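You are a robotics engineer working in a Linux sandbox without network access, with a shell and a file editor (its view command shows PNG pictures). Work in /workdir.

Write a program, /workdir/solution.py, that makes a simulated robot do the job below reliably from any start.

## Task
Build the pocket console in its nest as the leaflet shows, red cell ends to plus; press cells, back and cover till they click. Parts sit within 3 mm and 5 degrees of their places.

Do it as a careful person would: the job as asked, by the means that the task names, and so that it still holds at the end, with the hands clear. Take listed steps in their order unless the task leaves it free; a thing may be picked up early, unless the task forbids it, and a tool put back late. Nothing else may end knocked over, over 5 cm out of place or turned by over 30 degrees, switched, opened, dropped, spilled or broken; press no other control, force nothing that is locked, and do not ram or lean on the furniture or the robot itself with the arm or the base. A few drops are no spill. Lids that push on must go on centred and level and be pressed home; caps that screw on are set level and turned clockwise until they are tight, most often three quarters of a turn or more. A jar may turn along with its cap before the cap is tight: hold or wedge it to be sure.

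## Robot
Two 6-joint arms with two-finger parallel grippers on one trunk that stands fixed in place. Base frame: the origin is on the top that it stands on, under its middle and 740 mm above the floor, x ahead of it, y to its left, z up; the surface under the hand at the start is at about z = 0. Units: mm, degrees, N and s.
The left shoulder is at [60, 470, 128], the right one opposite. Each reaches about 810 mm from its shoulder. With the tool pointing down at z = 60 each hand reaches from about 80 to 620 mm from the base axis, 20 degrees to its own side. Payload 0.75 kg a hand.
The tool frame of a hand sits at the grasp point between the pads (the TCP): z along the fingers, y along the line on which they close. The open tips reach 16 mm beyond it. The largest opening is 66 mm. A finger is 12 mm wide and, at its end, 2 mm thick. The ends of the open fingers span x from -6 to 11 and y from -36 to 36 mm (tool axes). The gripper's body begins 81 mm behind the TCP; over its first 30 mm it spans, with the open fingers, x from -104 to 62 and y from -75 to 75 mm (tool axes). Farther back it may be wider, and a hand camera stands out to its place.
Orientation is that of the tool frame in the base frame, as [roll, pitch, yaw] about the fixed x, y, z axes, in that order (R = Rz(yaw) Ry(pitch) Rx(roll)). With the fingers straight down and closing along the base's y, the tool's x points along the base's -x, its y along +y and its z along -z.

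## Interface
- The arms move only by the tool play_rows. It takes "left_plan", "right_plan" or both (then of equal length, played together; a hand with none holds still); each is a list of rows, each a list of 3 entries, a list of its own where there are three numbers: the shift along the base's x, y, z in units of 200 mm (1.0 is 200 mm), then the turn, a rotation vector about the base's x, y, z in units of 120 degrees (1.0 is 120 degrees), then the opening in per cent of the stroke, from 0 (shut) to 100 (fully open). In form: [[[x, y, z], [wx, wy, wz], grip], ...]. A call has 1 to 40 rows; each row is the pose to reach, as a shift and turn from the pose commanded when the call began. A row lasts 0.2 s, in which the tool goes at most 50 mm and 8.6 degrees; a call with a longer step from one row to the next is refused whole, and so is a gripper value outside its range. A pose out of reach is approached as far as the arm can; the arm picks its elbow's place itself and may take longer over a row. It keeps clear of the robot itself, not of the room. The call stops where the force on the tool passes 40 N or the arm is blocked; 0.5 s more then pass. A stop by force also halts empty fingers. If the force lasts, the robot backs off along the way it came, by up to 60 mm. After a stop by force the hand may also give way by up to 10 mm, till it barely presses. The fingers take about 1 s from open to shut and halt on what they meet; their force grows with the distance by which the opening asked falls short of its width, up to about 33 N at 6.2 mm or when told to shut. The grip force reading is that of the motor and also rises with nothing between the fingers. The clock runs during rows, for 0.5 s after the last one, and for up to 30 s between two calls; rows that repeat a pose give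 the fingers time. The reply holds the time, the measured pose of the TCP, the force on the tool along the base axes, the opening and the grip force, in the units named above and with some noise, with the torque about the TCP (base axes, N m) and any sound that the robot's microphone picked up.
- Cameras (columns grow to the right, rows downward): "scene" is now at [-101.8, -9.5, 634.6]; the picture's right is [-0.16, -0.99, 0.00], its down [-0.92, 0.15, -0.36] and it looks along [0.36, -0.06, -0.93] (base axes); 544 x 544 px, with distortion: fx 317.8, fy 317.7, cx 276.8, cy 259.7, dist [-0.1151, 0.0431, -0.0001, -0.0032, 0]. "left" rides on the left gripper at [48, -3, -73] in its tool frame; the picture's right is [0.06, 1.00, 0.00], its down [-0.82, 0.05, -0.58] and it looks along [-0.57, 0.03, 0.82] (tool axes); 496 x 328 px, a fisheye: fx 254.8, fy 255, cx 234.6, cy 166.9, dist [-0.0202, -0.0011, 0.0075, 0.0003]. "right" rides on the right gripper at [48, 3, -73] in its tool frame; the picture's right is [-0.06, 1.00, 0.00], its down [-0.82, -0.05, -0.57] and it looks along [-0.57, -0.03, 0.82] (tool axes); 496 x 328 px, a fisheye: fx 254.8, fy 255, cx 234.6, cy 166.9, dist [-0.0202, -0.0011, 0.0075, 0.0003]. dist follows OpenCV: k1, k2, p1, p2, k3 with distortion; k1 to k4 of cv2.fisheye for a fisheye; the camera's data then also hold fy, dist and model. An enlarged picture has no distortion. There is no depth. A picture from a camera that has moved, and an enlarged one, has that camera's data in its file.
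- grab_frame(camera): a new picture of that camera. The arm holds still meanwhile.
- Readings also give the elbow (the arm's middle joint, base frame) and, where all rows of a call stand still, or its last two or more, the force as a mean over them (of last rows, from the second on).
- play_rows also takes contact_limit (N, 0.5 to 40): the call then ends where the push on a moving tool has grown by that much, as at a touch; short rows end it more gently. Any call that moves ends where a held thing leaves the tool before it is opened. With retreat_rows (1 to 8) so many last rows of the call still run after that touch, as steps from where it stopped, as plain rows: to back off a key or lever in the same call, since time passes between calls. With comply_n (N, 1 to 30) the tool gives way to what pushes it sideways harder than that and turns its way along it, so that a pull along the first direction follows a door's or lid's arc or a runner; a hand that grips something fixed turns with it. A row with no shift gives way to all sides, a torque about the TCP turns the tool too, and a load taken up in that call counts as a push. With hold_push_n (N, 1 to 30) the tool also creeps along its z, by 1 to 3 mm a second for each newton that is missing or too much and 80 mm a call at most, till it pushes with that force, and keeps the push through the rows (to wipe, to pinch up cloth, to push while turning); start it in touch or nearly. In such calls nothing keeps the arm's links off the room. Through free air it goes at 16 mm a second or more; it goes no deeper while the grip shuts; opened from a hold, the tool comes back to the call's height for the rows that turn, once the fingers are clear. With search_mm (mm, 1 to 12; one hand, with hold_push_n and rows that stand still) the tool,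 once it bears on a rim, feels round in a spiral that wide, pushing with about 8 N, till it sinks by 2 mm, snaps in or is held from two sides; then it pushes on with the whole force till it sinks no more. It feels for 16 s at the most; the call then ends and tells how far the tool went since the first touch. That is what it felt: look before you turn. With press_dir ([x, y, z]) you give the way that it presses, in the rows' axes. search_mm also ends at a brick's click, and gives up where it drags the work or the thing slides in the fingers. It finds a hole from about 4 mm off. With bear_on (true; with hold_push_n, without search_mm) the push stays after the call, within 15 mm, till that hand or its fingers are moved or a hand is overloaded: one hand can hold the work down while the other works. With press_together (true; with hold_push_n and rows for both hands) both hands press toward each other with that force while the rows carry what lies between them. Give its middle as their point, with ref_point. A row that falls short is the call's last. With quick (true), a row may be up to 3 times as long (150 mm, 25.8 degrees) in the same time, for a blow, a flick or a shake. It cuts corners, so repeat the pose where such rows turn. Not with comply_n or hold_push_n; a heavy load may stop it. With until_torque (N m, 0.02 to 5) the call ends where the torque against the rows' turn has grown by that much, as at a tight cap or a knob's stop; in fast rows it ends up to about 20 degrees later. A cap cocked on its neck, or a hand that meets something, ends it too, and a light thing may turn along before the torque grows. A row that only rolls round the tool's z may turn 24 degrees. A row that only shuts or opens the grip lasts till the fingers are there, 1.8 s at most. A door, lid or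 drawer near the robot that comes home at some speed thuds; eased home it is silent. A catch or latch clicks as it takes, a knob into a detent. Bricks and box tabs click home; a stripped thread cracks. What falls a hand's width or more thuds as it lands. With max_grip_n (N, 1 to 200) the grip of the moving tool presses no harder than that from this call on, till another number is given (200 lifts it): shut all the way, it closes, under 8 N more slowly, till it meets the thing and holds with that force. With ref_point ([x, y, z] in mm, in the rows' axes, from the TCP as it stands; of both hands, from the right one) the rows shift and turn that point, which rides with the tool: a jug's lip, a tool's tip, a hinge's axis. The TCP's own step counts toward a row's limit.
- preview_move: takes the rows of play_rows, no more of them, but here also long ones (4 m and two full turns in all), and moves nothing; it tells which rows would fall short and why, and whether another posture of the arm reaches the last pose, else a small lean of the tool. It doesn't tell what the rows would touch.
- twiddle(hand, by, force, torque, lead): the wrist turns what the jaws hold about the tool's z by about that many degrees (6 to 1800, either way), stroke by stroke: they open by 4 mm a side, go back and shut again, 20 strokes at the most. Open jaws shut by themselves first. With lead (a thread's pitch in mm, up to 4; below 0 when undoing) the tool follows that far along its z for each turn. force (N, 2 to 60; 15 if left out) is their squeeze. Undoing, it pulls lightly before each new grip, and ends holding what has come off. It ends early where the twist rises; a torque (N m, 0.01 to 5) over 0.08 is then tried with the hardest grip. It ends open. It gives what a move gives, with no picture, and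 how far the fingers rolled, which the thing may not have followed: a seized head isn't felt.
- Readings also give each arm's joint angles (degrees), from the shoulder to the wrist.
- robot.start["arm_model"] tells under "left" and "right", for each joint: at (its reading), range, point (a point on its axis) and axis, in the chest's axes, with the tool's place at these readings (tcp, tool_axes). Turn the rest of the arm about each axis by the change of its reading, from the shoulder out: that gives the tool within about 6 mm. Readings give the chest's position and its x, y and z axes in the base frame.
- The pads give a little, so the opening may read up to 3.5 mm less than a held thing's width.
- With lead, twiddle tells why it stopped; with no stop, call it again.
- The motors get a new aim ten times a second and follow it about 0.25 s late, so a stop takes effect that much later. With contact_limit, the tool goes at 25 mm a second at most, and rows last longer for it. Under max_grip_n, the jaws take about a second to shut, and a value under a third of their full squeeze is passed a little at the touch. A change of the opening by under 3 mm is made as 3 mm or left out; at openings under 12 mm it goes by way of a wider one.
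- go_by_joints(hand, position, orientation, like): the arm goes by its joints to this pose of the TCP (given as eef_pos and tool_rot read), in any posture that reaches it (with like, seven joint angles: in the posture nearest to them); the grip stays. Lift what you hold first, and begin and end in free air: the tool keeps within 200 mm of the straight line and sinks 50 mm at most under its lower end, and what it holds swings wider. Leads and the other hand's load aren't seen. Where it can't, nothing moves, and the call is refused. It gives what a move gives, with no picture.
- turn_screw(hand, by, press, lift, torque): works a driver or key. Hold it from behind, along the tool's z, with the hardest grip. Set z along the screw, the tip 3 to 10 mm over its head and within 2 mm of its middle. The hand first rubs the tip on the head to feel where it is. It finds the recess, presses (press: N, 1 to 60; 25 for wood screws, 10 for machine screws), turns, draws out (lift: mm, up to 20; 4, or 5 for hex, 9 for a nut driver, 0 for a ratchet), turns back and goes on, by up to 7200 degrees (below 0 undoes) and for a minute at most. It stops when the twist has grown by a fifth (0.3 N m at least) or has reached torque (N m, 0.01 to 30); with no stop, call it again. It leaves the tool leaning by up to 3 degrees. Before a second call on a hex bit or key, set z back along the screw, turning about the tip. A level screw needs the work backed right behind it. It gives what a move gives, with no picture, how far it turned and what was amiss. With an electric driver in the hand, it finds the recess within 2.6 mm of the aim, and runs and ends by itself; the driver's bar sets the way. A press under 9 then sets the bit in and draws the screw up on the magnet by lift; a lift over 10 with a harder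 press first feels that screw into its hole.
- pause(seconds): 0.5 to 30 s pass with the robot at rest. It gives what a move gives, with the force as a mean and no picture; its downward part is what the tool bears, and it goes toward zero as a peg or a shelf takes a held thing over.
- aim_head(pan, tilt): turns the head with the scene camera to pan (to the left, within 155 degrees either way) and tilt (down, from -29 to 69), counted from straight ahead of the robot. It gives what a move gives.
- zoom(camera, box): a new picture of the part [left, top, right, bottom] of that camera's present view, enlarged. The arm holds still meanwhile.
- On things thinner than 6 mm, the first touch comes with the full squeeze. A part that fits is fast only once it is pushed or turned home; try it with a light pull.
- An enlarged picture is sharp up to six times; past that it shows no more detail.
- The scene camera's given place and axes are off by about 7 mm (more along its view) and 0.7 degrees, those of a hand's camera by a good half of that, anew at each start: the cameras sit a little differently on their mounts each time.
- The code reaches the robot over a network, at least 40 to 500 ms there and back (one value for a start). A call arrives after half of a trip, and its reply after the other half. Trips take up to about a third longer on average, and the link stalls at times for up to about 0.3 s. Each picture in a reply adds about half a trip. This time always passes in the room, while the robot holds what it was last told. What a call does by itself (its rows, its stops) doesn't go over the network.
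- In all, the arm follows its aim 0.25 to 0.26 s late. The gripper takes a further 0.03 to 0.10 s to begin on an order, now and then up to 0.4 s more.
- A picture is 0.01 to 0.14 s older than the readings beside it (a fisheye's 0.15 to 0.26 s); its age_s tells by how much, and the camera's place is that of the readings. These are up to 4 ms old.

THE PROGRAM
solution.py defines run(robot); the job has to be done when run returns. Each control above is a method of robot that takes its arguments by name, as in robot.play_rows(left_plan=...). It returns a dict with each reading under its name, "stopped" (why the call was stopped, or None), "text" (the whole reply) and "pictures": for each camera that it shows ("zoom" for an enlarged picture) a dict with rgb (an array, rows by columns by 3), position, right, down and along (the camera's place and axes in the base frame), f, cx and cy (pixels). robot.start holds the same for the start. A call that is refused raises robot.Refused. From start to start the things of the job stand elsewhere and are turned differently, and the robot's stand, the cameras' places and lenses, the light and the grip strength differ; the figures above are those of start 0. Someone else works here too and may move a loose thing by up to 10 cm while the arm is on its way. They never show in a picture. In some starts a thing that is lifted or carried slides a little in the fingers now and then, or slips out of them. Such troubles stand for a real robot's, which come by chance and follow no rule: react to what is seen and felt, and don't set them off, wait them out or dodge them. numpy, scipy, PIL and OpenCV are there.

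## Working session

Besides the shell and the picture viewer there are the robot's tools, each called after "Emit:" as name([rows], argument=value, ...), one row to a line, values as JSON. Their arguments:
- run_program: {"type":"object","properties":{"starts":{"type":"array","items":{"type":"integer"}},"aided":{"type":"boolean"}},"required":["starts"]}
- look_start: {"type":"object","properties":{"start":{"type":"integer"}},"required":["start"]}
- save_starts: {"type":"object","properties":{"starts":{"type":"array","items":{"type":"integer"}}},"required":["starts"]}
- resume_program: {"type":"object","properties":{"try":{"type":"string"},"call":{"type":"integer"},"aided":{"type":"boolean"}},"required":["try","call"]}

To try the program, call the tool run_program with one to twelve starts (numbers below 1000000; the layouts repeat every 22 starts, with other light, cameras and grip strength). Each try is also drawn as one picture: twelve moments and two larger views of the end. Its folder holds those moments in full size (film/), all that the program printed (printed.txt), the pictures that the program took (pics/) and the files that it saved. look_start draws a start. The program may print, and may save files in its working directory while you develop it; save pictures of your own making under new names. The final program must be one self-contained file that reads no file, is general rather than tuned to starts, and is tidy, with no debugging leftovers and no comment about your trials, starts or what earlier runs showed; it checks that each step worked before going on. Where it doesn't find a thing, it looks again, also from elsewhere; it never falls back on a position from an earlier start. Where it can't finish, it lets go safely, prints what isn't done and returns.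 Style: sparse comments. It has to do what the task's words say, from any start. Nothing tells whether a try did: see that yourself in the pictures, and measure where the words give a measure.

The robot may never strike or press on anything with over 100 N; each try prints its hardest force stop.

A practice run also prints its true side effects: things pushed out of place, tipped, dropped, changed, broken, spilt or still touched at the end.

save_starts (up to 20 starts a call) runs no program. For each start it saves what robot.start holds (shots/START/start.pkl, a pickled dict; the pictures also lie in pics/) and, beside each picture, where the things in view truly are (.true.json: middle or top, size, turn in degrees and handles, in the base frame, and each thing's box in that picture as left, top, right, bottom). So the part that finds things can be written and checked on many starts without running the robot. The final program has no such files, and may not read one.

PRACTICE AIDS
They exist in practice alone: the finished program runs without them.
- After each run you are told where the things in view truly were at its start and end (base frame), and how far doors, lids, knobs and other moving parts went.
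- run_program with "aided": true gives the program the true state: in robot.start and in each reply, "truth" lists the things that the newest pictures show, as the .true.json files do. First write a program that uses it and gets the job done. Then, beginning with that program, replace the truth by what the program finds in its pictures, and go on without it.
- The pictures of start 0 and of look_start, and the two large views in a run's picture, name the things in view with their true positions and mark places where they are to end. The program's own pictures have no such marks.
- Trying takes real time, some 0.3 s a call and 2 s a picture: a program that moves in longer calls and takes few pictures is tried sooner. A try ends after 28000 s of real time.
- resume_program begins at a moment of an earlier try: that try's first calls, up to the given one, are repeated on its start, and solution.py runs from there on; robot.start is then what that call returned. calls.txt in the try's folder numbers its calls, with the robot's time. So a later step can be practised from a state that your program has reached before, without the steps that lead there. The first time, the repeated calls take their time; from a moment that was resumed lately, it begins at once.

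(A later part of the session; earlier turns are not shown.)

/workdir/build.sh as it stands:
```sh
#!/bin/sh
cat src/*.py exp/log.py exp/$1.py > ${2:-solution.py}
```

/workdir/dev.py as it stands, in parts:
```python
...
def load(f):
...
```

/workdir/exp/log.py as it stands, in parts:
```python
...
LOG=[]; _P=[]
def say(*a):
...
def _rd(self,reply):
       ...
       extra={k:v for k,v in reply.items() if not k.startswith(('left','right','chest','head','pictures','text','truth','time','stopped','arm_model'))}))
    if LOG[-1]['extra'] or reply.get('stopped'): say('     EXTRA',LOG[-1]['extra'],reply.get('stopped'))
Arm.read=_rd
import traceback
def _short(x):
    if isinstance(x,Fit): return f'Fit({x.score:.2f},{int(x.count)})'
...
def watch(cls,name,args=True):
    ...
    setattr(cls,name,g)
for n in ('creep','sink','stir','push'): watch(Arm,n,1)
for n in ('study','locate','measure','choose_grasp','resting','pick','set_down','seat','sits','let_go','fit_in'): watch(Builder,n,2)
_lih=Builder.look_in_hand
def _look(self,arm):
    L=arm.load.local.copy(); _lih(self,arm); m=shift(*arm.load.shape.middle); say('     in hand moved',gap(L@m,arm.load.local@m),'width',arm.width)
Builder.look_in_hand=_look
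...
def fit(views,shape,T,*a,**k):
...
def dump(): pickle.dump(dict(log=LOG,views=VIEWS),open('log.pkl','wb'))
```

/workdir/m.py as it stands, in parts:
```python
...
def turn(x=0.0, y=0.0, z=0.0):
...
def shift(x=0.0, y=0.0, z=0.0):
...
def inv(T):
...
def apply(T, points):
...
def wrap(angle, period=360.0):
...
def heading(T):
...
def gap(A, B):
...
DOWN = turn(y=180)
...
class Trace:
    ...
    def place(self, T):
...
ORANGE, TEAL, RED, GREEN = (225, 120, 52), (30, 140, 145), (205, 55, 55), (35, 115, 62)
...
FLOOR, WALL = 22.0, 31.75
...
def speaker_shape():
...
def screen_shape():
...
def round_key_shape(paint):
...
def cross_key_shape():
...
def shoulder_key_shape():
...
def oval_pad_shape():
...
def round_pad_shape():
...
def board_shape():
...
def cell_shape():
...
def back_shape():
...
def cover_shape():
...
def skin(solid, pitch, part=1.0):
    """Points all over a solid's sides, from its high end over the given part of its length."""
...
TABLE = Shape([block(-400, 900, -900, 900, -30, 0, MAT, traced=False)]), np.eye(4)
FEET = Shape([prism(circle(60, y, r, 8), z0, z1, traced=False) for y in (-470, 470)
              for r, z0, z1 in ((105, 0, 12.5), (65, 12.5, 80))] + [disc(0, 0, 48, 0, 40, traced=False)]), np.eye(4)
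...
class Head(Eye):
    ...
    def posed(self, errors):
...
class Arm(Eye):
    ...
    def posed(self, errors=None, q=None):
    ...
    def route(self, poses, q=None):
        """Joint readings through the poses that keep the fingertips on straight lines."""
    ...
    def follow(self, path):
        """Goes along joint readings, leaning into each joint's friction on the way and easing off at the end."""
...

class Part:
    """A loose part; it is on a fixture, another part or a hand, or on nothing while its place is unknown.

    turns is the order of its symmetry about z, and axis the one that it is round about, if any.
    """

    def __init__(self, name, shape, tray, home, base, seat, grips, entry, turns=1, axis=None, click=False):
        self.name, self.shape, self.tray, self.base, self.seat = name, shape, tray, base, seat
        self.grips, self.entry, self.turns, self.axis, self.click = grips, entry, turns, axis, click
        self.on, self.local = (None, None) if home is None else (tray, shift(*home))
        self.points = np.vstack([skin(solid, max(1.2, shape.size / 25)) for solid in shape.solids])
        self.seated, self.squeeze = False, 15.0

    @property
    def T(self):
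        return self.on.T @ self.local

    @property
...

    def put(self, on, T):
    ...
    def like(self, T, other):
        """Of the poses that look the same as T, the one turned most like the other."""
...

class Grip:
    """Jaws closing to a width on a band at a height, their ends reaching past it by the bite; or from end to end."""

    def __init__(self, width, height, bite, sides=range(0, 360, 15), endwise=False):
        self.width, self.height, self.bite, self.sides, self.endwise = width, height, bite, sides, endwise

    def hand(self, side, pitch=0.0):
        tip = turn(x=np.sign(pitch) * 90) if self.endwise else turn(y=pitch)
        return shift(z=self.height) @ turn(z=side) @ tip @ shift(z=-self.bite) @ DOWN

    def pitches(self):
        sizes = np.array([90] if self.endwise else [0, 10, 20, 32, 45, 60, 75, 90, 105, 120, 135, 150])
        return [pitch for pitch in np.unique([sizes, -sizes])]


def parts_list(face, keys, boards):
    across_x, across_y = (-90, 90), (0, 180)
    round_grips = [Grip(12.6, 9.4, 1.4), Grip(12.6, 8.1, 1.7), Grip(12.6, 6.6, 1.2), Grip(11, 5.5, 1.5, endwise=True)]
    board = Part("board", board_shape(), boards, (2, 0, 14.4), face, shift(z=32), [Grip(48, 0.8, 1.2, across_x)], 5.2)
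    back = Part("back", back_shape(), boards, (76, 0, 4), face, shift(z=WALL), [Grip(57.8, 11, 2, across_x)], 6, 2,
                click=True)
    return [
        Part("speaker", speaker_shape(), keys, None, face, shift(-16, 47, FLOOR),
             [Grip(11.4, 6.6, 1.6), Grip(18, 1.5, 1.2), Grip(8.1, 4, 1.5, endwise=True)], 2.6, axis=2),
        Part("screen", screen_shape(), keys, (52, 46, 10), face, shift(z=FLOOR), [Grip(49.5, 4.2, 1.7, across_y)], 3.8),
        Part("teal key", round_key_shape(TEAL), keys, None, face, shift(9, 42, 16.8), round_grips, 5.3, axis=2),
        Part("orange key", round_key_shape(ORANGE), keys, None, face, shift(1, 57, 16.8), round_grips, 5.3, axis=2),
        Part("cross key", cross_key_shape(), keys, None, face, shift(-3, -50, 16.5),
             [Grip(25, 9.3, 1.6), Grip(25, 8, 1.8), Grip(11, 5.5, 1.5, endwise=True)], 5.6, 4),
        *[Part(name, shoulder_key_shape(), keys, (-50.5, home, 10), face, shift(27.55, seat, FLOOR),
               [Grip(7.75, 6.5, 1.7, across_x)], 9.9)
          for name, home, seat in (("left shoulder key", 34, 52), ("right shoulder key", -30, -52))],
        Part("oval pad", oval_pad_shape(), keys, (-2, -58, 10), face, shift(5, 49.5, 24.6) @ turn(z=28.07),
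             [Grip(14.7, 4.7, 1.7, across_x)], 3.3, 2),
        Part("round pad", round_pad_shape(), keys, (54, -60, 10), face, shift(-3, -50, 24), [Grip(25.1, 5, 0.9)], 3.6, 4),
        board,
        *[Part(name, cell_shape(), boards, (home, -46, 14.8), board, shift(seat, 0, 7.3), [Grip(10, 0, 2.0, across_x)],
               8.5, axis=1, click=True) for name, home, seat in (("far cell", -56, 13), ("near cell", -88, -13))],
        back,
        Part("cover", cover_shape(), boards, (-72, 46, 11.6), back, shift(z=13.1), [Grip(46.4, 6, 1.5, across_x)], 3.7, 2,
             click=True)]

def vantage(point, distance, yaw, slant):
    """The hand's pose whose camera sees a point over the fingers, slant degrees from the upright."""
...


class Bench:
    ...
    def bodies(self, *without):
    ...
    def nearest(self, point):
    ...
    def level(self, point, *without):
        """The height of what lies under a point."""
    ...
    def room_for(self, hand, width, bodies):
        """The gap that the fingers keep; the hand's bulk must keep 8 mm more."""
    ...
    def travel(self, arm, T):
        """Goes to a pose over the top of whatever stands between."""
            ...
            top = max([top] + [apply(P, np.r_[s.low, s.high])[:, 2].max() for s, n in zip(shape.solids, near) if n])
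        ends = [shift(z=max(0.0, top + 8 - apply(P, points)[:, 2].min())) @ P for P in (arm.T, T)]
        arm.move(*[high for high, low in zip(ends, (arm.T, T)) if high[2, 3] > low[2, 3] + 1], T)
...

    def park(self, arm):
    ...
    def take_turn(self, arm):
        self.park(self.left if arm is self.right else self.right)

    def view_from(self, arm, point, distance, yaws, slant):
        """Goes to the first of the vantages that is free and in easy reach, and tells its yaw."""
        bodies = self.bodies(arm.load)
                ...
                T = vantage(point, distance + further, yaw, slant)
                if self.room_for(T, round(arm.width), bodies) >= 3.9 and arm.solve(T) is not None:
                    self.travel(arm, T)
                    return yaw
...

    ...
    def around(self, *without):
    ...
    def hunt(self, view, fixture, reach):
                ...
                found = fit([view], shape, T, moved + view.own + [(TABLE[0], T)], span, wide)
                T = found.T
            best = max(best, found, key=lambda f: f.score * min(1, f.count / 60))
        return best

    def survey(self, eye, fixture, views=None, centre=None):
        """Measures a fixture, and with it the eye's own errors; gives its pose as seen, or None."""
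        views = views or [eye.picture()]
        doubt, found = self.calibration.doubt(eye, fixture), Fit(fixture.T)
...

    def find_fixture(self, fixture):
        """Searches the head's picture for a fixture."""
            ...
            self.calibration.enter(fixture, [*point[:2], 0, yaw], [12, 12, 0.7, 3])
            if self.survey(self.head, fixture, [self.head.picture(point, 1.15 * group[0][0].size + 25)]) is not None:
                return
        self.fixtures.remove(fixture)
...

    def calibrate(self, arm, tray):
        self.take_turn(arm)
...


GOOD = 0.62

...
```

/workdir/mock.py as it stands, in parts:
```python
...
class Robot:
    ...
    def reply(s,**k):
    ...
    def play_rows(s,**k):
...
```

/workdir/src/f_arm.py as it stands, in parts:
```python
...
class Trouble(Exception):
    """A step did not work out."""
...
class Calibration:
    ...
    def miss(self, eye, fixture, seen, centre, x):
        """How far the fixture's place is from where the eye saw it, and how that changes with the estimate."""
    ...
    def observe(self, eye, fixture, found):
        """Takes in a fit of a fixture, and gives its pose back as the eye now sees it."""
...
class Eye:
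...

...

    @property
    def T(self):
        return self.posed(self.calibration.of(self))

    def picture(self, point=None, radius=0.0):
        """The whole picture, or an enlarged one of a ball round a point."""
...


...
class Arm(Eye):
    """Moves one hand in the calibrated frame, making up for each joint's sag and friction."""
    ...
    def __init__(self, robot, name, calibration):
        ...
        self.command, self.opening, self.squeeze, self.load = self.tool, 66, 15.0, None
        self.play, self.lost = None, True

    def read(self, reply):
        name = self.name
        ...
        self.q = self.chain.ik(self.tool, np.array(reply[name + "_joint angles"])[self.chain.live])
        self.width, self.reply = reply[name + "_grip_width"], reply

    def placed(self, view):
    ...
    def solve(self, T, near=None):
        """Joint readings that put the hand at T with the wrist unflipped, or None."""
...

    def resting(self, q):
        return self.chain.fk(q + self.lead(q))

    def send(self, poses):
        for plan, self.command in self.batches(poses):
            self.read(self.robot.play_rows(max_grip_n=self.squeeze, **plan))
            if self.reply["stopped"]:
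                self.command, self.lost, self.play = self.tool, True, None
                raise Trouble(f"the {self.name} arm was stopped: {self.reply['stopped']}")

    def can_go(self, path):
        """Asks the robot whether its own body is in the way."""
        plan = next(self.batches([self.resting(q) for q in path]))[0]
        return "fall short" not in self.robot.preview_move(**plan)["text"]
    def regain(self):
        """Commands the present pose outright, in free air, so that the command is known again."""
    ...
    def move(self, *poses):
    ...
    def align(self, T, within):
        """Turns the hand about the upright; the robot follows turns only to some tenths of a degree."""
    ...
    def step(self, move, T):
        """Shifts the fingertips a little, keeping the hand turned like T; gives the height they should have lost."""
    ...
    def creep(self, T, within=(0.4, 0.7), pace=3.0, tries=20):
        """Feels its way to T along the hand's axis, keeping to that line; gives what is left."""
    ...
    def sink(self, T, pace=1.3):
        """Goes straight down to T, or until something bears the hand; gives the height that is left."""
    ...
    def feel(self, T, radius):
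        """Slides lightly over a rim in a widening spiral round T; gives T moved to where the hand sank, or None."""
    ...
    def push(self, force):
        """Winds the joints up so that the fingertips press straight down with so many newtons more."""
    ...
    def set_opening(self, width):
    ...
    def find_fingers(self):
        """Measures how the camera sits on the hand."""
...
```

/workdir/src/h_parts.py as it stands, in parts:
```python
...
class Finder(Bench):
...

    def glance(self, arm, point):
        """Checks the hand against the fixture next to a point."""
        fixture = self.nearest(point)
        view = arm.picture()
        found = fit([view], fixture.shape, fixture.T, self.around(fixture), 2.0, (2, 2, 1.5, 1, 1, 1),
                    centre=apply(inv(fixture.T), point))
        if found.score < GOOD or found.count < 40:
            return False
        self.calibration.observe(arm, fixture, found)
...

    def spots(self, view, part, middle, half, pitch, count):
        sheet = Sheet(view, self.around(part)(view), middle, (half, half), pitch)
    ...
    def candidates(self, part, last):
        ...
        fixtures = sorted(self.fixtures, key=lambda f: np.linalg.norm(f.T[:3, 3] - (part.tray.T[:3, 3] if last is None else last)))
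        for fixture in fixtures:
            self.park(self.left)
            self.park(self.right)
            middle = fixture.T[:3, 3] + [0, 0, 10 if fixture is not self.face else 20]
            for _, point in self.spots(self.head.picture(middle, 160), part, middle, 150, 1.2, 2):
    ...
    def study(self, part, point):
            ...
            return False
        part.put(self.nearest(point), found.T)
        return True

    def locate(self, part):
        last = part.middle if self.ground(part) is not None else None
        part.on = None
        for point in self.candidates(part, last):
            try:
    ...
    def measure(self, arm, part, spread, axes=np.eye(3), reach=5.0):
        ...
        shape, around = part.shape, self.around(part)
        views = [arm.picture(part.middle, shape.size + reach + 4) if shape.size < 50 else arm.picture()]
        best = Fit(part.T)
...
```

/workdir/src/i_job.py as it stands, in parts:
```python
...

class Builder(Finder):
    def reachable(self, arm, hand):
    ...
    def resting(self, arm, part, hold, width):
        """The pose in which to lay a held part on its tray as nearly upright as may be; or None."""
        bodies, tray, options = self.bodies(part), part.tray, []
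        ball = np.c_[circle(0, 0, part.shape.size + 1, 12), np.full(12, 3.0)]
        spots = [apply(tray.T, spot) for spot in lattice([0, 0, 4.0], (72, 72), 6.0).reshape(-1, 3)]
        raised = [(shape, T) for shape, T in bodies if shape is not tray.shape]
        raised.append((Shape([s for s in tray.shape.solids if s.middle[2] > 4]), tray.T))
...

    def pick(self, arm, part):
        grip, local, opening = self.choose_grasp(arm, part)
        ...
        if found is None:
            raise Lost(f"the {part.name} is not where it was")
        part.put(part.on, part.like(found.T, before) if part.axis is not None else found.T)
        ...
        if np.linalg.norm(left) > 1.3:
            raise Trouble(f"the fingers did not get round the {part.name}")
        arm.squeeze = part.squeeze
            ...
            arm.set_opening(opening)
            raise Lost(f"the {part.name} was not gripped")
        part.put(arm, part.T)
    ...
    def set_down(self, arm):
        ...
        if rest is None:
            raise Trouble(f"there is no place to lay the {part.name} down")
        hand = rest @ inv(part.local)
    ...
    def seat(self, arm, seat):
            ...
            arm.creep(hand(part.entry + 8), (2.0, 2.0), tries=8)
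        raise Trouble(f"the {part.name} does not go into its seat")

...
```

```bash
cd /workdir; python - <<'EOF'
s=open('src/g_bench.py').read()
a=s.index('class Part:'); b=s.index('    @property\n    def T(self):\n        return self.on.T')
s=s[:a]+'''class Part:
    """A loose part; it is on a fixture, another part or a hand, or on nothing while its place is unknown.

    It goes from its home on a tray to its seat on a base, and meets that seat's rim at the entry height.
    turns is the order of its symmetry about z, and axis the one that it is round about, if any.
    """

    def __init__(self, name, shape, tray, home, base, seat, entry, grips, presses=(), turns=1, axis=None, squeeze=15.0):
        self.name, self.shape, self.tray, self.base, self.seat, self.entry = name, shape, tray, base, seat, entry
        self.grips, self.presses, self.turns, self.axis, self.squeeze = grips, presses, turns, axis, squeeze
        self.on, self.local = (None, None) if home is None else (tray, shift(*home))
        self.home, self.known, self.big = self.local, home is not None, shape.size > 30
        self.points = np.vstack([skin(solid, max(1.2, shape.size / 25)) for solid in shape.solids])

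'''+s[b:]
a=s.index('class Grip:'); b=s.index('def vantage(')
s=s[:a]+'''class Grip:
    """Jaws closing to a width on a band at a height, their ends reaching past it by the bite; or from end to end."""

    def __init__(self, width, height, bite=0.0, sides=range(0, 360, 15), endwise=False, y=0.0):
        self.width, self.bite, self.sides, self.endwise, self.centre = width, bite, sides, endwise, (0, y, height)

    def hand(self, side, pitch=0.0):
        tip = turn(x=np.sign(pitch) * 90) if self.endwise else turn(y=pitch)
        return shift(*self.centre) @ turn(z=side) @ tip @ shift(z=-self.bite) @ DOWN

    def pitches(self):
        sizes = np.array([90] if self.endwise else [0, 10, 20, 32, 45, 60, 75, 90, 105, 120, 135, 150])
        return np.unique([sizes, -sizes])


def parts_list(face, keys, boards):
    """The parts in the leaflet's order."""
    across_x, across_y = (-90, 90), (0, 180)
    key_grips = [Grip(12.6, 8.5, 1.6), Grip(12.6, 9.6, 1.4), Grip(12.6, 6.6, 1.2), Grip(11, 5.5, 1.5, endwise=True)]
    board = Part("board", board_shape(), boards, (2, 0, 14.4), face, shift(z=32), 5.2,
                 [Grip(48, 0.8, 1.8, across_x)], squeeze=22)
    back = Part("back", back_shape(), boards, (76, 0, 4), face, shift(z=WALL), 3, [Grip(57.8, 10, 2, across_x)],
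                [Grip(49, 16.6, 0, across_x), Grip(40, 16.6, 0, across_x, y=45), Grip(40, 16.6, 0, across_x, y=-45)],
                turns=2, squeeze=22)
    return [
        Part("speaker", speaker_shape(), keys, None, face, shift(-16, 47, FLOOR), 2.6,
             [Grip(12, 6.6, 1.4), Grip(18, 2.4, 1.3), Grip(8.1, 4, 1.5, endwise=True)], axis=2),
        Part("screen", screen_shape(), keys, (52, 46, 10), face, shift(z=FLOOR), 3.8, [Grip(49.5, 4.2, 1.7, across_y)]),
        Part("teal key", round_key_shape(TEAL), keys, None, face, shift(9, 42, 16.8), 5.3, key_grips, axis=2),
        Part("orange key", round_key_shape(ORANGE), keys, None, face, shift(1, 57, 16.8), 5.3, key_grips, axis=2),
        Part("cross key", cross_key_shape(), keys, None, face, shift(-3, -50, 16.7), 5.4,
             [Grip(25, 8.5, 1.6), Grip(25, 9.6, 1.4), Grip(11, 5.5, 1.5, endwise=True)], turns=4),
        *[Part(name, shoulder_key_shape(), keys, (-50.5, home, 10), face, shift(27.55, seat, FLOOR), 9.9,
               [Grip(7.75, 6.5, 1.7, across_x), Grip(9.4, 4.7, 1.5, across_x, endwise=True)])
          for name, home, seat in (("left shoulder key", 34, 52), ("right shoulder key", -30, -52))],
        Part("oval pad", oval_pad_shape(), keys, (-2, -58, 10), face, shift(5, 49.5, 24.8) @ turn(z=28.07), 3.1,
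             [Grip(14.7, 4.9, 1.4, across_x)], turns=2, squeeze=10),
        Part("round pad", round_pad_shape(), keys, (54, -60, 10), face, shift(-3, -50, 24.4), 3.3,
             [Grip(25.1, 5, 1.1)], turns=4, squeeze=10),
        board,
        *[Part(name, cell_shape(), boards, (home, -46, 14.8), board, shift(seat, 0, 7.3), 8.5,
               [Grip(10, 0, 2.0, across_x)], [Grip(14, 5, 0, across_y)], axis=1, squeeze=22)
          for name, home, seat in (("far cell", -56, 13), ("near cell", -88, -13))],
        back,
        Part("cover", cover_shape(), boards, (-72, 46, 11.6), back, shift(z=13.1), 3.7, [Grip(46.4, 5.7, 1.3, across_x)],
             [Grip(20, 7, 0, across_x)], turns=2)]


'''+s[b:]
s=s.replace('''                if self.room_for(T, round(arm.width), bodies) >= 3.9 and arm.solve(T) is not None:
''','''                q = arm.solve(T)
                if q is not None and self.room_for(T, round(arm.width), bodies) >= 3.9 and arm.can_go([q]):
''')
a=s.index('    def calibrate(self, arm, tray):'); b=s.index('GOOD = 0.62')
s=s[:a]+'''    def look_round(self):
        """Lets the head check that the fixtures stand where they are thought to."""
        self.park(self.left)
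        self.park(self.right)
        for fixture in (self.face, self.keys, self.boards):
            if fixture not in self.fixtures or self.survey(self.head, fixture, [self.overview(fixture)]) is None:
                self.find_fixture(fixture)

    def calibrate(self, arm):
        inward, tray = -np.sign(arm.base[1]), self.keys if arm is self.right else self.boards
        self.park(arm)
        arm.find_fingers()
        for fixture, distance, yaw, slant in ((tray, 220, 0, 20), (tray, 190, 90 * inward, 40),
                                              (self.face, 180, 90 * inward, 15), (self.face, 170, 0, 30)):
            for attempt in range(3):
                self.view_from(arm, fixture.T[:3, 3], distance + 25 * attempt, yaw + np.array([0, 25, -25]), slant)
                if self.survey(arm, fixture) is not None:
                    break
                if attempt:
                    self.look_round()
            else:
                raise Trouble(f"the {arm.name} hand could not measure the {fixture.name}")
        arm.calibrated = True


'''+s[b:]
s=s.replace('''        self.park(self.left if arm is self.right else self.right)
''','''        self.park(self.left if arm is self.right else self.right)
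        if not arm.calibrated:
            self.calibrate(arm)
''')
s=s.replace('''            if self.survey(self.head, fixture, [self.head.picture(point, 1.15 * group[0][0].size + 25)]) is not None:
''','''            if self.survey(self.head, fixture, [self.overview(fixture)]) is not None:
''')
s=s.replace('''    def find_fixture(self, fixture):''','''    def overview(self, fixture):
        return self.head.picture(fixture.T[:3, 3] + [0, 0, 10], 1.15 * fixture.shape.size + 25)

    def find_fixture(self, fixture):''')
open('src/g_bench.py','w').write(s)

s=open('src/f_arm.py').read()
s=s.replace("self.play, self.lost = None, True\n\n    def read","self.play, self.lost, self.calibrated, self.clicked = None, True, False, False\n\n    def read")
s=s.replace('''        self.width, self.reply = reply[name + "_grip_width"], reply
''','''        self.width, self.reply = reply[name + "_grip_width"], reply
''')
s=s.replace('''            self.read(self.robot.play_rows(max_grip_n=self.squeeze, **plan))
''','''            self.read(self.robot.play_rows(max_grip_n=self.squeeze, **plan))
            self.clicked |= "click" in self.reply["text"].lower()
''')
s=s.replace("def resting(self, q)","def at_rest(self, q)").replace("self.resting(","self.at_rest(")
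open('src/f_arm.py','w').write(s)

s=open('src/h_parts.py').read()
a=s.index('    def glance('); b=s.index('    def spots(')
s=s[:a]+'''    def glance(self, arm, point):
        """Checks the hand against the fixture next to a point; gives the fixture's pose as seen, or None."""
        fixture = self.nearest(point)
        found = fit([arm.picture()], fixture.shape, fixture.T, self.around(fixture), 2.0, (2, 2, 1.5, 1, 1, 1),
                    centre=apply(inv(fixture.T), point))
        return None if found.score < GOOD - 0.1 or found.count < 40 else self.calibration.observe(arm, fixture, found)

'''+s[b:]
s=s.replace('''        for fixture in fixtures:
            self.park(self.left)
            self.park(self.right)
''','''        for fixture in fixtures:
            self.look_round()
''')
s=s.replace('''        part.put(self.nearest(point), found.T)
        return True
''','''        T = found.T
        if part.axis == 1:
            T = part.like(T, turn(z=np.degrees(np.arctan2(-T[0, 1], T[1, 1]))))
        part.put(self.nearest(point), T)
        part.known = True
        return True
''')
s=s.replace('''        part.on = None
        for point in self.candidates(part, last):''','''        part.on = None
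        for point in self.candidates(part, last):''')
s=s.replace("if shape.size < 50 else","if shape.size < 50 else")
open('src/h_parts.py','w').write(s)

s=open('src/i_job.py').read()
a=s.index('    def pick(self, arm, part):')
s=s[:a].replace('class Builder(Finder):','class Planner(Finder):')
s=s.replace('''        bodies, tray, options = self.bodies(part), part.tray, []
''','''        bodies, tray, options = self.bodies(part), part.tray, []
        if part.big:
            return part.like(tray.T @ part.home, part.T)
''')
open('src/i_plan.py','w').write(s.rstrip()+'\n')
EOF
rm src/i_job.py; cat > src/j_job.py <<'EOF'


# ---------------------------------------------------------------- the job

class Builder(Planner):
    def pick(self, arm, part):
        grip, local, opening = self.choose_grasp(arm, part)

        def hand(back):
            return part.T @ local @ shift(z=-back)

        arm.opening = min(66, opening + 14 * (self.room_for(hand(24), opening + 14, self.bodies(part)) > 2))
        self.travel(arm, hand(24))
        self.glance(arm, part.middle)
        before, found = part.T, self.measure(arm, part, (6, 6, 0.4, 1.5, 1.5, 6))
        part.known = False
        if found is None:
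            raise Trouble(f"the {part.name} is not where it was")
        part.put(part.on, part.like(found.T, before))
        arm.opening = min(66, opening)
        arm.move(hand(15))
        arm.align(hand(0), 1.0)
        arm.creep(hand(6), (0.6, 1.5), 5.0)
        if np.linalg.norm(arm.creep(hand(0), (0.5, 0.45))) > 1.5:
            raise Trouble(f"the fingers did not get round the {part.name}")
        arm.squeeze = part.squeeze
        arm.set_opening(0)
        if not -4 < arm.width - grip.width < 1.5:
            arm.set_opening(opening)
            raise Trouble(f"the {part.name} was not gripped")
        part.put(arm, part.T)
        part.local[1, 3] -= apply(part.local, grip.centre)[1]
        arm.load, arm.span = part, grip.width
        arm.creep(shift(z=6) @ arm.T, (1.5, 2.5), tries=6)
        arm.move(shift(z=16) @ arm.T)

    def look_in_hand(self, arm):
        part = arm.load
        if arm.width < arm.span - 4.5:
            raise Trouble(f"the {part.name} has slipped out")
        found = self.measure(arm, part, (2, 0.3, 0.4, 1, 4, 1.5), arm.T[:3, :3], 4.0)
        if found is not None:
            part.put(arm, part.like(found.T, part.T))
        return found is not None

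    def let_go(self, arm, on, spare=3):
        part, arm.load = arm.load, None
        part.put(on, part.T)
        arm.step(np.zeros(3), arm.T)
        arm.set_opening(arm.span + spare)
        arm.creep(arm.T @ shift(z=-9), (1.0, 2.5), tries=8)
        arm.move(arm.T @ shift(z=-16))

    def set_down(self, arm):
        part = arm.load
        rest = self.resting(arm, part, part.local, arm.span)
        if rest is None:
            raise Trouble(f"there is no place to lay the {part.name} down")
        hand = rest @ inv(part.local)
        self.travel(arm, shift(z=16) @ hand)
        self.glance(arm, rest[:3, 3])
        arm.sink(shift(z=7) @ hand, 3.0)
        arm.sink(hand)
        self.let_go(arm, part.tray, 5)

    def sight_base(self, arm, part):
        """Where the part's base stands, as the hand now sees it."""
        base = part.base
        seen = self.glance(arm, apply(base.T, part.seat[:3, 3]))
        if isinstance(base, Part):
            found = self.measure(arm, base, (1.5, 1.5, 0.3, 0.5, 0.5, 1))
            seen = found and found.T
            if found:
                base.put(base.on, seen)
        if seen is None:
            raise Trouble(f"the {base.name} is not made out")
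        return seen

    def seat(self, arm, seat):
        """Lowers the held part into its seat and lets go of it."""
        part, base = arm.load, arm.load.base.T

        def hand(up):
            return shift(z=up) @ base @ seat @ inv(part.local)

        blind, slack = part.shape.size > 60, 2.0 if part.presses else 1.0
        for attempt in range(3):
            for side in (-65, 65) if blind else (0,):
                self.travel(arm, shift(side) @ hand(part.entry + 14))
                self.sight_base(arm, part)
            base = part.base.T
            self.look_in_hand(arm)
            self.travel(arm, hand(part.entry + 8))
            arm.align(hand(0), min(1.0, 18 / part.shape.size))
            arm.creep(hand(part.entry + 3.5), (0.6, 1.2))
            if not blind:
                base = self.sight_base(arm, part)
            if not self.look_in_hand(arm):
                raise Trouble(f"the {part.name} is not made out in the hand")
            arm.creep(hand(part.entry + 1.2), (0.3, 0.7))
            left = arm.sink(hand(0))
            if left > slack:
                found = arm.feel(hand(0), 1.5)
                left = left if found is None else arm.sink(found)
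            if left <= slack:
                return self.let_go(arm, part.base)
            arm.creep(hand(part.entry + 7), (2.0, 2.5), tries=10)
        raise Trouble(f"the {part.name} does not go into its seat")

    def sits(self, arm, part):
        """Looks from two sides whether a part lies in its place."""
        goal, views = part.base.T @ part.seat, []
        middle, yaws = apply(goal, part.shape.middle), []
        arm.opening = 66
        for slant in (10, 40):
            order = sorted(YAWS, key=lambda yaw: abs(wrap(yaw - heading(arm.T @ DOWN))))
            self.view_from(arm, middle, 105 + 1.3 * part.shape.size, order, slant)
            self.glance(arm, middle)
            views.append(arm.picture(middle, part.shape.size + 8))
        goal = part.base.T @ part.seat
        found = max((fit(views, part.shape, T, self.around(part), 2.0, (3, 3, 3, 6, 6, 6), slack=0.1)
                     for T in (part.T, part.like(goal, part.T))), key=lambda f: f.evidence)
        part.known = found.score > GOOD - 0.1
        if part.known:
            part.put(part.base, part.like(found.T, part.T))
        centre = shift(*part.shape.middle)
        self.miss = miss = gap(goal @ centre, part.like(found.T, goal) @ centre)
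        return (part.known and np.linalg.norm(miss[:2]) < 1.8 and miss[2] < (2.5 if part.presses else 1.3)
                and np.linalg.norm(miss[3:]) < 4.5)

    def press(self, arm, part):
        """Presses on a part with the fingertips till it clicks."""
        for grip in part.presses:
            if arm.clicked:
                break
            hand = min((part.T @ grip.hand(side) for side in grip.sides if self.reachable(arm, part.T @ grip.hand(side))),
                       key=lambda hand: self.swing(arm, hand))
            arm.opening = grip.width
            self.travel(arm, shift(z=10) @ hand)
            arm.creep(shift(z=2.5) @ hand, (0.6, 1.0))
            arm.sink(shift(z=-3) @ hand)
            force = 0
            while force < 40 and not arm.clicked:
                arm.push(4)
                force += 4
            arm.push(-force)
            arm.move(shift(z=20) @ arm.T)
        if not arm.clicked:
            raise Trouble(f"the {part.name} did not click")

    def recover(self, arm):
        """Gets a hand clear after a mishap, and lays down what it still holds."""
        part = arm.load
        if part:
            arm.send([arm.command] * 3)
        if part and arm.width < arm.span - 4.5:
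            arm.load, middle = None, part.middle
            fall = middle[2] - self.level(middle, part) - part.shape.middle[2]
            part.put(self.nearest(middle), shift(z=-fall) @ part.T)
        arm.move(shift(z=25) @ arm.T if arm.load else arm.T @ shift(z=-25))
        if arm.lost:
            arm.regain()
        if arm.load:
            self.set_down(arm)

    def attempt(self, part):
        if not part.known:
            self.locate(part)
        arm = self.arm_for(part.middle)
        self.take_turn(arm)
        self.busy = arm
        goal = part.base.T @ part.seat
        if np.linalg.norm(gap(goal, part.like(part.T, goal))) > 6 or not self.sits(arm, part):
            self.pick(arm, part)
            seating = self.look_in_hand(arm) and self.seating(arm, part, part.local, arm.span)
            if not seating:
                return self.set_down(arm)
            arm.clicked = False
            self.seat(arm, seating[1])
            if not self.sits(arm, part):
                return False
        if part.presses:
            self.press(arm, part)
            return self.sits(arm, part)
        return True

    def fit_in(self, part):
        reason = f"the {part.name} does not stay in its seat"
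        for _ in range(8):
            try:
                if self.attempt(part):
                    return
            except Trouble as trouble:
                reason = str(trouble)
                self.recover(self.busy)
        raise Trouble(reason)


def run(robot):
    builder = Builder(robot)
    builder.busy = builder.right
    todo = list(builder.parts)
    try:
        for fixture in (builder.face, builder.keys, builder.boards):
            builder.find_fixture(fixture)
        while todo:
            builder.fit_in(todo[0])
            todo.pop(0)
    except Trouble as trouble:
        print(f"Stopped because {trouble}. Not fitted: {', '.join(part.name for part in todo)}.")
    builder.park(builder.left)
    builder.park(builder.right)
EOF
python - <<'EOF'
s=open('/workdir/exp/log.py').read()
s=s.replace("for n in ('creep','sink','stir','push'): watch(Arm,n,1)","for n in ('creep','sink','feel','align'): watch(Arm,n,1)")
s=s.replace("for n in ('study','locate','measure','choose_grasp','resting','pick','set_down','seat','sits','let_go','fit_in'): watch(Builder,n,2)","for n in ('study','locate','measure','choose_grasp','resting','pick','set_down','seat','sits','let_go','fit_in','attempt','press','recover','look_round','calibrate'): watch(Builder,n,2)")
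s=s.replace("L=arm.load.local.copy(); _lih(self,arm); m=shift(*arm.load.shape.middle); say('     in hand moved',gap(L@m,arm.load.local@m),'width',arm.width)","L=arm.load.local.copy(); r=_lih(self,arm); m=shift(*arm.load.shape.middle); say('     in hand moved',gap(L@m,arm.load.local@m),'width',arm.width); return r")
s=s.replace("    if LOG[-1]['extra'] or reply.get('stopped'): say('     EXTRA',LOG[-1]['extra'],reply.get('stopped'))","    if LOG[-1]['extra'] or reply.get('stopped'): say('     EXTRA',LOG[-1]['extra'],reply.get('stopped'))\n    for line in reply.get('text','').split('\\n'):\n        if any(w in line.lower() for w in ('click','sound','thud','heard')): say('     TEXT',line)")
s+='''_sits=Builder.sits
def _s(self,arm,part):
    r=_sits(self,arm,part); F=[l for l in LOG if l['kind']=='fit'][-2:]; say('     SITS',part.name,r,self.miss,[round(f['score'],2) for f in F]); return r
Builder.sits=_s
_push=Arm.push
def _p(self,f):
    T=self.T; _push(self,f); say('     push',f,gap(T,self.T),'z',self.T[2,3],'f',np.array(self.reply[self.name+'_ft_force']),self.clicked)
Arm.push=_p
_mv=Arm.move
def _m(self,*poses):
    _mv(self,*poses); LOG.append(dict(kind='move',arm=self.name,t=NOW[0],miss=gap(poses[-1],self.T),T=poses[-1]))
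Arm.move=_m
_run=run
def run(robot):
    try: _run(robot)
    except Exception: say(traceback.format_exc()[-1500:]); print('CRASH')
    finally: dump()
'''
open('/workdir/exp/log.py','w').write(s)
open('/workdir/exp/e0.py','w').write('')
EOF
./build.sh e0 m.py; (OMP_NUM_THREADS=1 timeout 560 python mock.py 0 m.py > mock0.txt 2>&1 &) ; OMP_NUM_THREADS=1 timeout 560 python mock.py 7 m.py 2>&1 | tail -20; tail -20 mock0.txt; grep -c . mockrun/7/say.txt; grep "fit_in\|!!" mockrun/7/say.txt; tail -5 mockrun/7/say.txt
```

```text
CRASH
sim 41 real 14
  mock: t=42 overlap -2.5 at [  93. -334.   32.] None
  mock: t=42 overlap -2.3 at [  94. -334.   32.] None
  mock: t=42 overlap -2.2 at [  94. -333.   32.] None
  mock: t=42 overlap -2.5 at [  94. -333.   32.] None
  mock: t=42 overlap -1.3 at [  95. -333.   32.] None
  mock: t=43 overlap -1.0 at [  95. -333.   32.] None
CRASH
sim 45 real 14
45
  41+0  #23   pick right speaker [0] -> !! 'Grip' object has no attribute 'height'
   0+41 #23  attempt speaker [13] -> !! 'Grip' object has no attribute 'height'
   0+41 #23 fit_in speaker [13] -> !! 'Grip' object has no attribute 'height'
  File "/workdir/m.py", line 1850, in _short
    if isinstance(x,Grip): return f'grip{x.width}/{x.height}'
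                                                   ^^^^^^^^
AttributeError: 'Grip' object has no attribute 'height'
```

```bash
cd /workdir; sed -i "s/{x.width}\/{x.height}/{x.width}\/{x.centre[2]}/" exp/log.py; cat mockrun/0/say.txt | head -50
```

```text
   0    #2     obs scene face 0.9 426 [-3.05  0.2  -4.59  0.32 -0.03  0.06]
   0    #4     obs scene key tray 0.97 392 [ 1.43 -0.27  1.26  0.26  0.89  0.07]
   0    #6     obs scene board tray 0.99 379 [ 1.48  0.9  -2.52 -0.16  0.26 -0.08]
   9    #7     obs scene face 0.89 408 [-0.02  0.09  0.2   0.04 -0.13  0.02]
   9    #8     obs scene key tray 0.94 370 [-0.1  -0.24 -0.02  0.28  0.04 -0.1 ]
   9    #9     obs scene board tray 0.97 394 [ 0.03  0.12 -0.33 -0.02  0.25  0.11]
   0+9  #9     look_round [4] -> None
  14    #14    obs right key tray 0.9 223 [19.96 -2.61  4.33  0.45 -2.06 -3.31]
  19    #15    obs right key tray 0.85 270 [-0.19  0.65 -0.04 -0.    0.15  0.07]
  22    #16    obs right face 0.96 398 [-0.38  0.03  0.09  0.25 -0.49  0.13]
  27    #17    obs right face 0.91 295 [ 0.2   0.1   0.17 -0.04 -0.13 -0.06]
   9+18 #17     calibrate right [6] -> None
  31    #18    obs right key tray 0.81 259 [ 0.07 -0.17 -0.21  0.16 -0.04 -0.03]
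  34    #20    obs right key tray 0.87 261 [ 0.25 -0.03 -0.16  0.11 -0.03  0.02]
  45    #22    obs right key tray 0.97 366 [ 0.05 -0.1  -0.02 -0.01  0.03  0.  ]
   9+36 #23    study speaker [  87.62 -335.22    9.99] [10] -> True
   0+45 #23   locate speaker [14] -> None
  45+0  #23   pick right speaker [0] -> !! 'Grip' object has no attribute 'height'
   0+45 #23  attempt speaker [14] -> !! 'Grip' object has no attribute 'height'
   0+45 #23 fit_in speaker [14] -> !! 'Grip' object has no attribute 'height'
t):
       ~~~~~~~~~~~~^^^^^^
  File "/workdir/m.py", line 1858, in g
    r=f(self,*a,**k); return r
  File "/workdir/m.py", line 1776, in attempt
    self.pick(arm, part)
    ~~~~~~~~~^^^^^^^^^^^
  File "/workdir/m.py", line 1858, in g
    r=f(self,*a,**k); return r
  File "/workdir/m.py", line 1609, in pick
    grip, local, opening = self.choose_grasp(arm, part)
                           ~~~~~~~~~~~~~~~~~^^^^^^^^^^^
  File "/workdir/m.py", line 1862, in g
    say(f'{t0:4.0f}+{NOW[0]-t0:<3.0f}#{NPIC[0]:<3}'+' '*DEPTH[0]+name,*([_short(x) for x in a[:args if args is not True else 9]] if args else []),f'[{calls}]','->',r if isinstance(r,str) else _short(r))
                                                                                                                                                                                                ~~~~~~^^^
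  File "/workdir/m.py", line 1849, in _short
    if isinstance(x,(tuple,list)): return '('+' '.join(_short(y) for y in x[:7])+')'
                                              ~~~~~~~~^^^^^^^^^^^^^^^^^^^^^^^^^^
  File "/workdir/m.py", line 1849, in <genexpr>
    if isinstance(x,(tuple,list)): return '('+' '.join(_short(y) for y in x[:7])+')'
                                                       ~~~~~~^^^
  File "/workdir/m.py", line 1850, in _short
    if isinstance(x,Grip): return f'grip{x.width}/{x.height}'
                                                   ^^^^^^^^
AttributeError: 'Grip' object has no attribute 'height'
```

```bash
cd /workdir; python - <<'EOF'
s=open('src/g_bench.py').read()
old=s[s.index("        ends = [shift(z=max(0.0, top + 8"):s.index("        if arm.lost:\n            arm.regain()\n\n    def park")]
new='''        for more in (0, 25, 50, 90):
            ends = [shift(z=more + max(0.0, top + 8 - apply(P, points)[:, 2].min())) @ P for P in (arm.T, T)]
            path = arm.route([high for high, low in zip(ends, (arm.T, T)) if high[2, 3] > low[2, 3] + 1] + [T])
            rooms = [self.room_for(arm.posed(q=q), round(arm.width), [TABLE, FEET]) for q in [arm.q] + path]
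            if min(rooms) > min(rooms[0], rooms[-1], 2.0) - 1:
                break
        arm.follow(path)
'''
s=s.replace(old,new)
open('src/g_bench.py','w').write(s)
EOF
./build.sh e0 m.py; (OMP_NUM_THREADS=1 timeout 570 python mock.py 0 m.py > mock0.txt 2>&1 &) ; OMP_NUM_THREADS=1 timeout 560 python mock.py 7 m.py 2>&1 | tail -20; tail -20 mock0.txt; grep "fit_in\|!!\|SITS" mockrun/7/say.txt | cut -c1-170; tail -5 mockrun/7/say.txt
```

```text
  mock: t=1119 overlap -15.0 at [177.  -3. -41.] board
  mock: t=1119 overlap -15.0 at [176.  -2. -44.] board
  mock: t=1119 overlap -15.0 at [177.  -1. -47.] board
  mock: t=1120 overlap -15.0 at [176.   1. -46.] board
  mock: t=1120 overlap -15.0 at [176.   1. -46.] board
  mock: t=1121 overlap -15.0 at [176.  -0. -45.] board
  mock: t=1121 overlap -15.0 at [177.  -2. -41.] board
  mock: t=1121 overlap -15.0 at [178.  -4. -35.] board
  mock: t=1121 overlap -15.0 at [178.  -7. -28.] board
  mock: t=1121 overlap -15.0 at [179.  -9. -21.] board
  mock: t=1122 overlap -14.6 at [179. -12. -15.] board
  mock: t=1122 overlap -8.7 at [180. -14.  -8.] board
  mock: t=1122 overlap -7.2 at [180. -16.  -1.] board
  mock: t=1122 overlap -7.2 at [181. -18.   6.] board
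  mock: t=1122 overlap -4.5 at [181. -21.  13.] board
  mock: t=1123 overlap -1.7 at [179. -21.  28.] board
Stopped because the right arm cannot reach [246.  34. 137.]. Not fitted: far cell, near cell, back, cover.
CRASH
sim 1162 real 200
speaker [-0.1  0.2 -0.   0.   0.   0. ]; screen [-0.5  0.5 -0.1  0.  -0.  -0.1]; teal key [-0.3  0.1 -0.1  0.   0.   0. ]; orange key [-0.2 -0.6 -0.2  0.   0.   0. ]; cross key [-0.2 -0.4  0.  -0.   0.  -0.7]; left shoulder key [ 0.  -0.9 -2.5 -0.   0.   0.1]; right shoulder key [-0.3  0.2 -0.1 -0.   0.  -0.2]; oval pad [ 0.2 -0.3  0.2  0.   0.  -0. ]; round pad [ 0.5 -0.6  0.2 -0.  -0.  -0.4];   mock: t=244 overlap -2.2 at [  93. -336.   31.] None
  mock: t=244 overlap -2.1 at [  94. -336.   31.] None
  mock: t=244 overlap -2.0 at [  94. -336.   32.] None
  mock: t=244 overlap -2.5 at [  94. -335.   32.] None
  mock: t=245 overlap -1.2 at [  95. -335.   32.] None
  mock: t=283 overlap -2.5 at [  94. -335.   31.] None
  mock: t=283 overlap -1.9 at [  94. -335.   31.] None
  mock: t=283 overlap -2.5 at [  94. -335.   31.] None
  mock: t=283 overlap -2.0 at [  95. -335.   31.] None
  mock: t=284 overlap -1.6 at [  95. -334.   31.] None
  mock: t=284 overlap -1.3 at [  96. -334.   32.] None
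  mock: t=322 overlap -1.8 at [  94. -336.   32.] None
  mock: t=322 overlap -1.7 at [  94. -336.   32.] None
  mock: t=322 overlap -1.8 at [  94. -336.   32.] None
  mock: t=322 overlap -2.0 at [  95. -336.   32.] None
  mock: t=323 overlap -1.3 at [  95. -335.   32.] None
  mock: t=323 overlap -1.1 at [  95. -335.   32.] None
Stopped because the speaker was not gripped. Not fitted: speaker, screen, teal key, orange key, cross key, left shoulder key, right shoulder key, oval pad, round pad, board, far cell, near cell, back, cover.
sim 390 real 65
speaker [ 0.8 -0.4  1.7  0.   0.   0. ];   41+16 #25   pick right speaker [11] -> !! the speaker was not gripped
   0+56 #25  attempt speaker [24] -> !! the speaker was not gripped
  73+16 #33   pick right speaker [9] -> !! the speaker was not gripped
  58+32 #33  attempt speaker [13] -> !! the speaker was not gripped
 104+17 #41   pick right speaker [10] -> !! the speaker was not gripped
  91+30 #41  attempt speaker [14] -> !! the speaker was not gripped
 136+19 #49   pick right speaker [12] -> !! the speaker was not gripped
 122+33 #49  attempt speaker [16] -> !! the speaker was not gripped
     SITS speaker False [-0.41  0.67  1.63  0.05  0.32 -0.  ] [np.float64(0.65), np.float64(0.85)]
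     SITS speaker False [-0.37  0.68  1.59  0.33  0.12  0.  ] [np.float64(0.84), np.float64(0.83)]
 237+12 #72   pick right speaker [8] -> !! the speaker was not gripped
 231+17 #72  attempt speaker [10] -> !! the speaker was not gripped
 250+8  #76    study speaker [157.31  17.    27.53] [3] -> !! the right arm cannot reach [152.  24.  75.]
 262+10 #84    study speaker [160.02  16.06  20.08] [2] -> !! the right arm cannot reach [152.  25.  75.]
 273+12 #88    study speaker [150.42  16.06  20.08] [2] -> !! the right arm cannot reach [153.  25.  75.]
 385+9  #132   study speaker [160.15  20.73  10.03] [2] -> !! the right arm cannot reach [152.  24.  72.]
 402+16 #137   study speaker [153.19  19.74  10.03] [3] -> !! the right arm cannot reach [151.  25.  75.]
 422+10 #142   study speaker [155.18  12.74  10.03] [2] -> !! the right arm cannot reach [152.  24.  72.]
     SITS speaker True [-0.09  0.17 -0.27  1.74 -1.11  0.  ] [np.float64(0.81), np.float64(0.81)]
   0+463#153fit_in speaker [176] -> None
     SITS screen True [-0.49  0.44 -0.11  0.02 -0.17 -0.06] [np.float64(1.0), np.float64(1.0)]
 463+44 #164fit_in screen [30] -> None
     SITS teal key False [-0.81 -0.6   1.47  0.2  -0.2  -0.  ] [np.float64(0.89), np.float64(0.89)]
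     SITS teal key False [-0.81 -0.57  1.45  0.28 -0.02  0.  ] [np.float64(0.9), np.float64(0.9)]
     SITS teal key True [-0.3   0.14 -0.12  0.13 -0.09  0.  ] [np.float64(0.86), np.float64(0.87)]
 507+123#200fit_in teal key [69] -> None
     SITS orange key True [-0.26 -0.58 -0.25  0.05 -0.15  0.  ] [np.float64(0.79), np.float64(0.78)]
 631+88 #221fit_in orange key [50] -> None
     SITS cross key True [-0.17 -0.33 -0.08  0.09 -0.01 -0.62] [np.float64(0.87), np.float64(0.88)]
 719+61 #242fit_in cross key [33] -> None
     SITS left shoulder key True [ 0.   -0.9  -2.5  -0.22 -0.04  0.13] [np.float64(0.99), np.float64(0.99)]
 780+49 #253fit_in left shoulder key [35] -> None
     SITS right shoulder key True [-0.39  0.31 -0.17 -0.11 -0.29 -0.21] [np.float64(0.99), np.float64(0.98)]
 828+55 #264fit_in right shoulder key [41] -> None
     SITS oval pad True [ 0.12 -0.25  0.03  0.09 -0.14 -0.07] [np.float64(1.0), np.float64(1.0)]
 883+44 #275fit_in oval pad [30] -> None
     SITS round pad True [ 0.45 -0.62  0.16  0.06  0.01 -0.36] [np.float64(0.94), np.float64(0.94)]
 926+44 #286fit_in round pad [30] -> None
     SITS board True [-0.56 -0.24 -0.05 -0.16 -0.06 -0.89] [np.float64(0.93), np.float64(0.93)]
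 970+64 #297fit_in board [44] -> None
     SITS far cell True [ 0.37  0.62  0.27  0.31 -0.    0.26] [np.float64(0.86), np.float64(0.85)]
1089+36 #310  press left far cell [26] -> !! the far cell did not click
1035+90 #310 attempt far cell [65] -> !! the far cell did not click
     SITS far cell False [-0.97  1.1   6.1  -1.93  0.04  2.68] [np.float64(0.17), np.float64(0.17)]
1136+5  #316  pick right far cell [1] -> !! the far cell is not where it was
1126+14 #316 attempt far cell [4] -> !! the far cell is not where it was
1157+0  #322   choose_grasp right far cell [0] -> !! there is no way to take hold of the far cell
1157+0  #322  pick right far cell [0] -> !! there is no way to take hold of the far cell
1142+15 #322 attempt far cell [4] -> !! there is no way to take hold of the far cell
1158+0  #322   choose_grasp right far cell [0] -> !! there is no way to take hold of the far cell
1158+0  #322  pick right far cell [0] -> !! there is no way to take hold of the far cell
1158+0  #322 attempt far cell [0] -> !! there is no way to take hold of the far cell
1160+0  #322   choose_grasp right far cell [0] -> !! there is no way to take hold of the far cell
1160+0  #322  pick right far cell [0] -> !! there is no way to take hold of the far cell
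1160+0  #322 attempt far cell [0] -> !! there is no way to take hold of the far cell
1162+0  #322   choose_grasp right far cell [0] -> !! there is no way to take hold of the far cell
1162+0  #322  pick right far cell [0] -> !! there is no way to take hold of the far cell
1162+0  #322 attempt far cell [0] -> !! there is no way to take hold of the far cell
1162+0  #322 recover right [0] -> !! the right arm cannot reach [246.  34. 137.]
1035+127#322fit_in far cell [78] -> !! the right arm cannot reach [246.  34. 137.]
    b = self.joints(T, a if np.linalg.norm(gap(self.posed(q=a), T)[3:]) < 30 else None)
  File "/workdir/m.py", line 975, in joints
    raise Trouble(f"the {self.name} arm cannot reach {np.round(T[:3, 3])}")
Trouble: the right arm cannot reach [234.  35. 140.]
```

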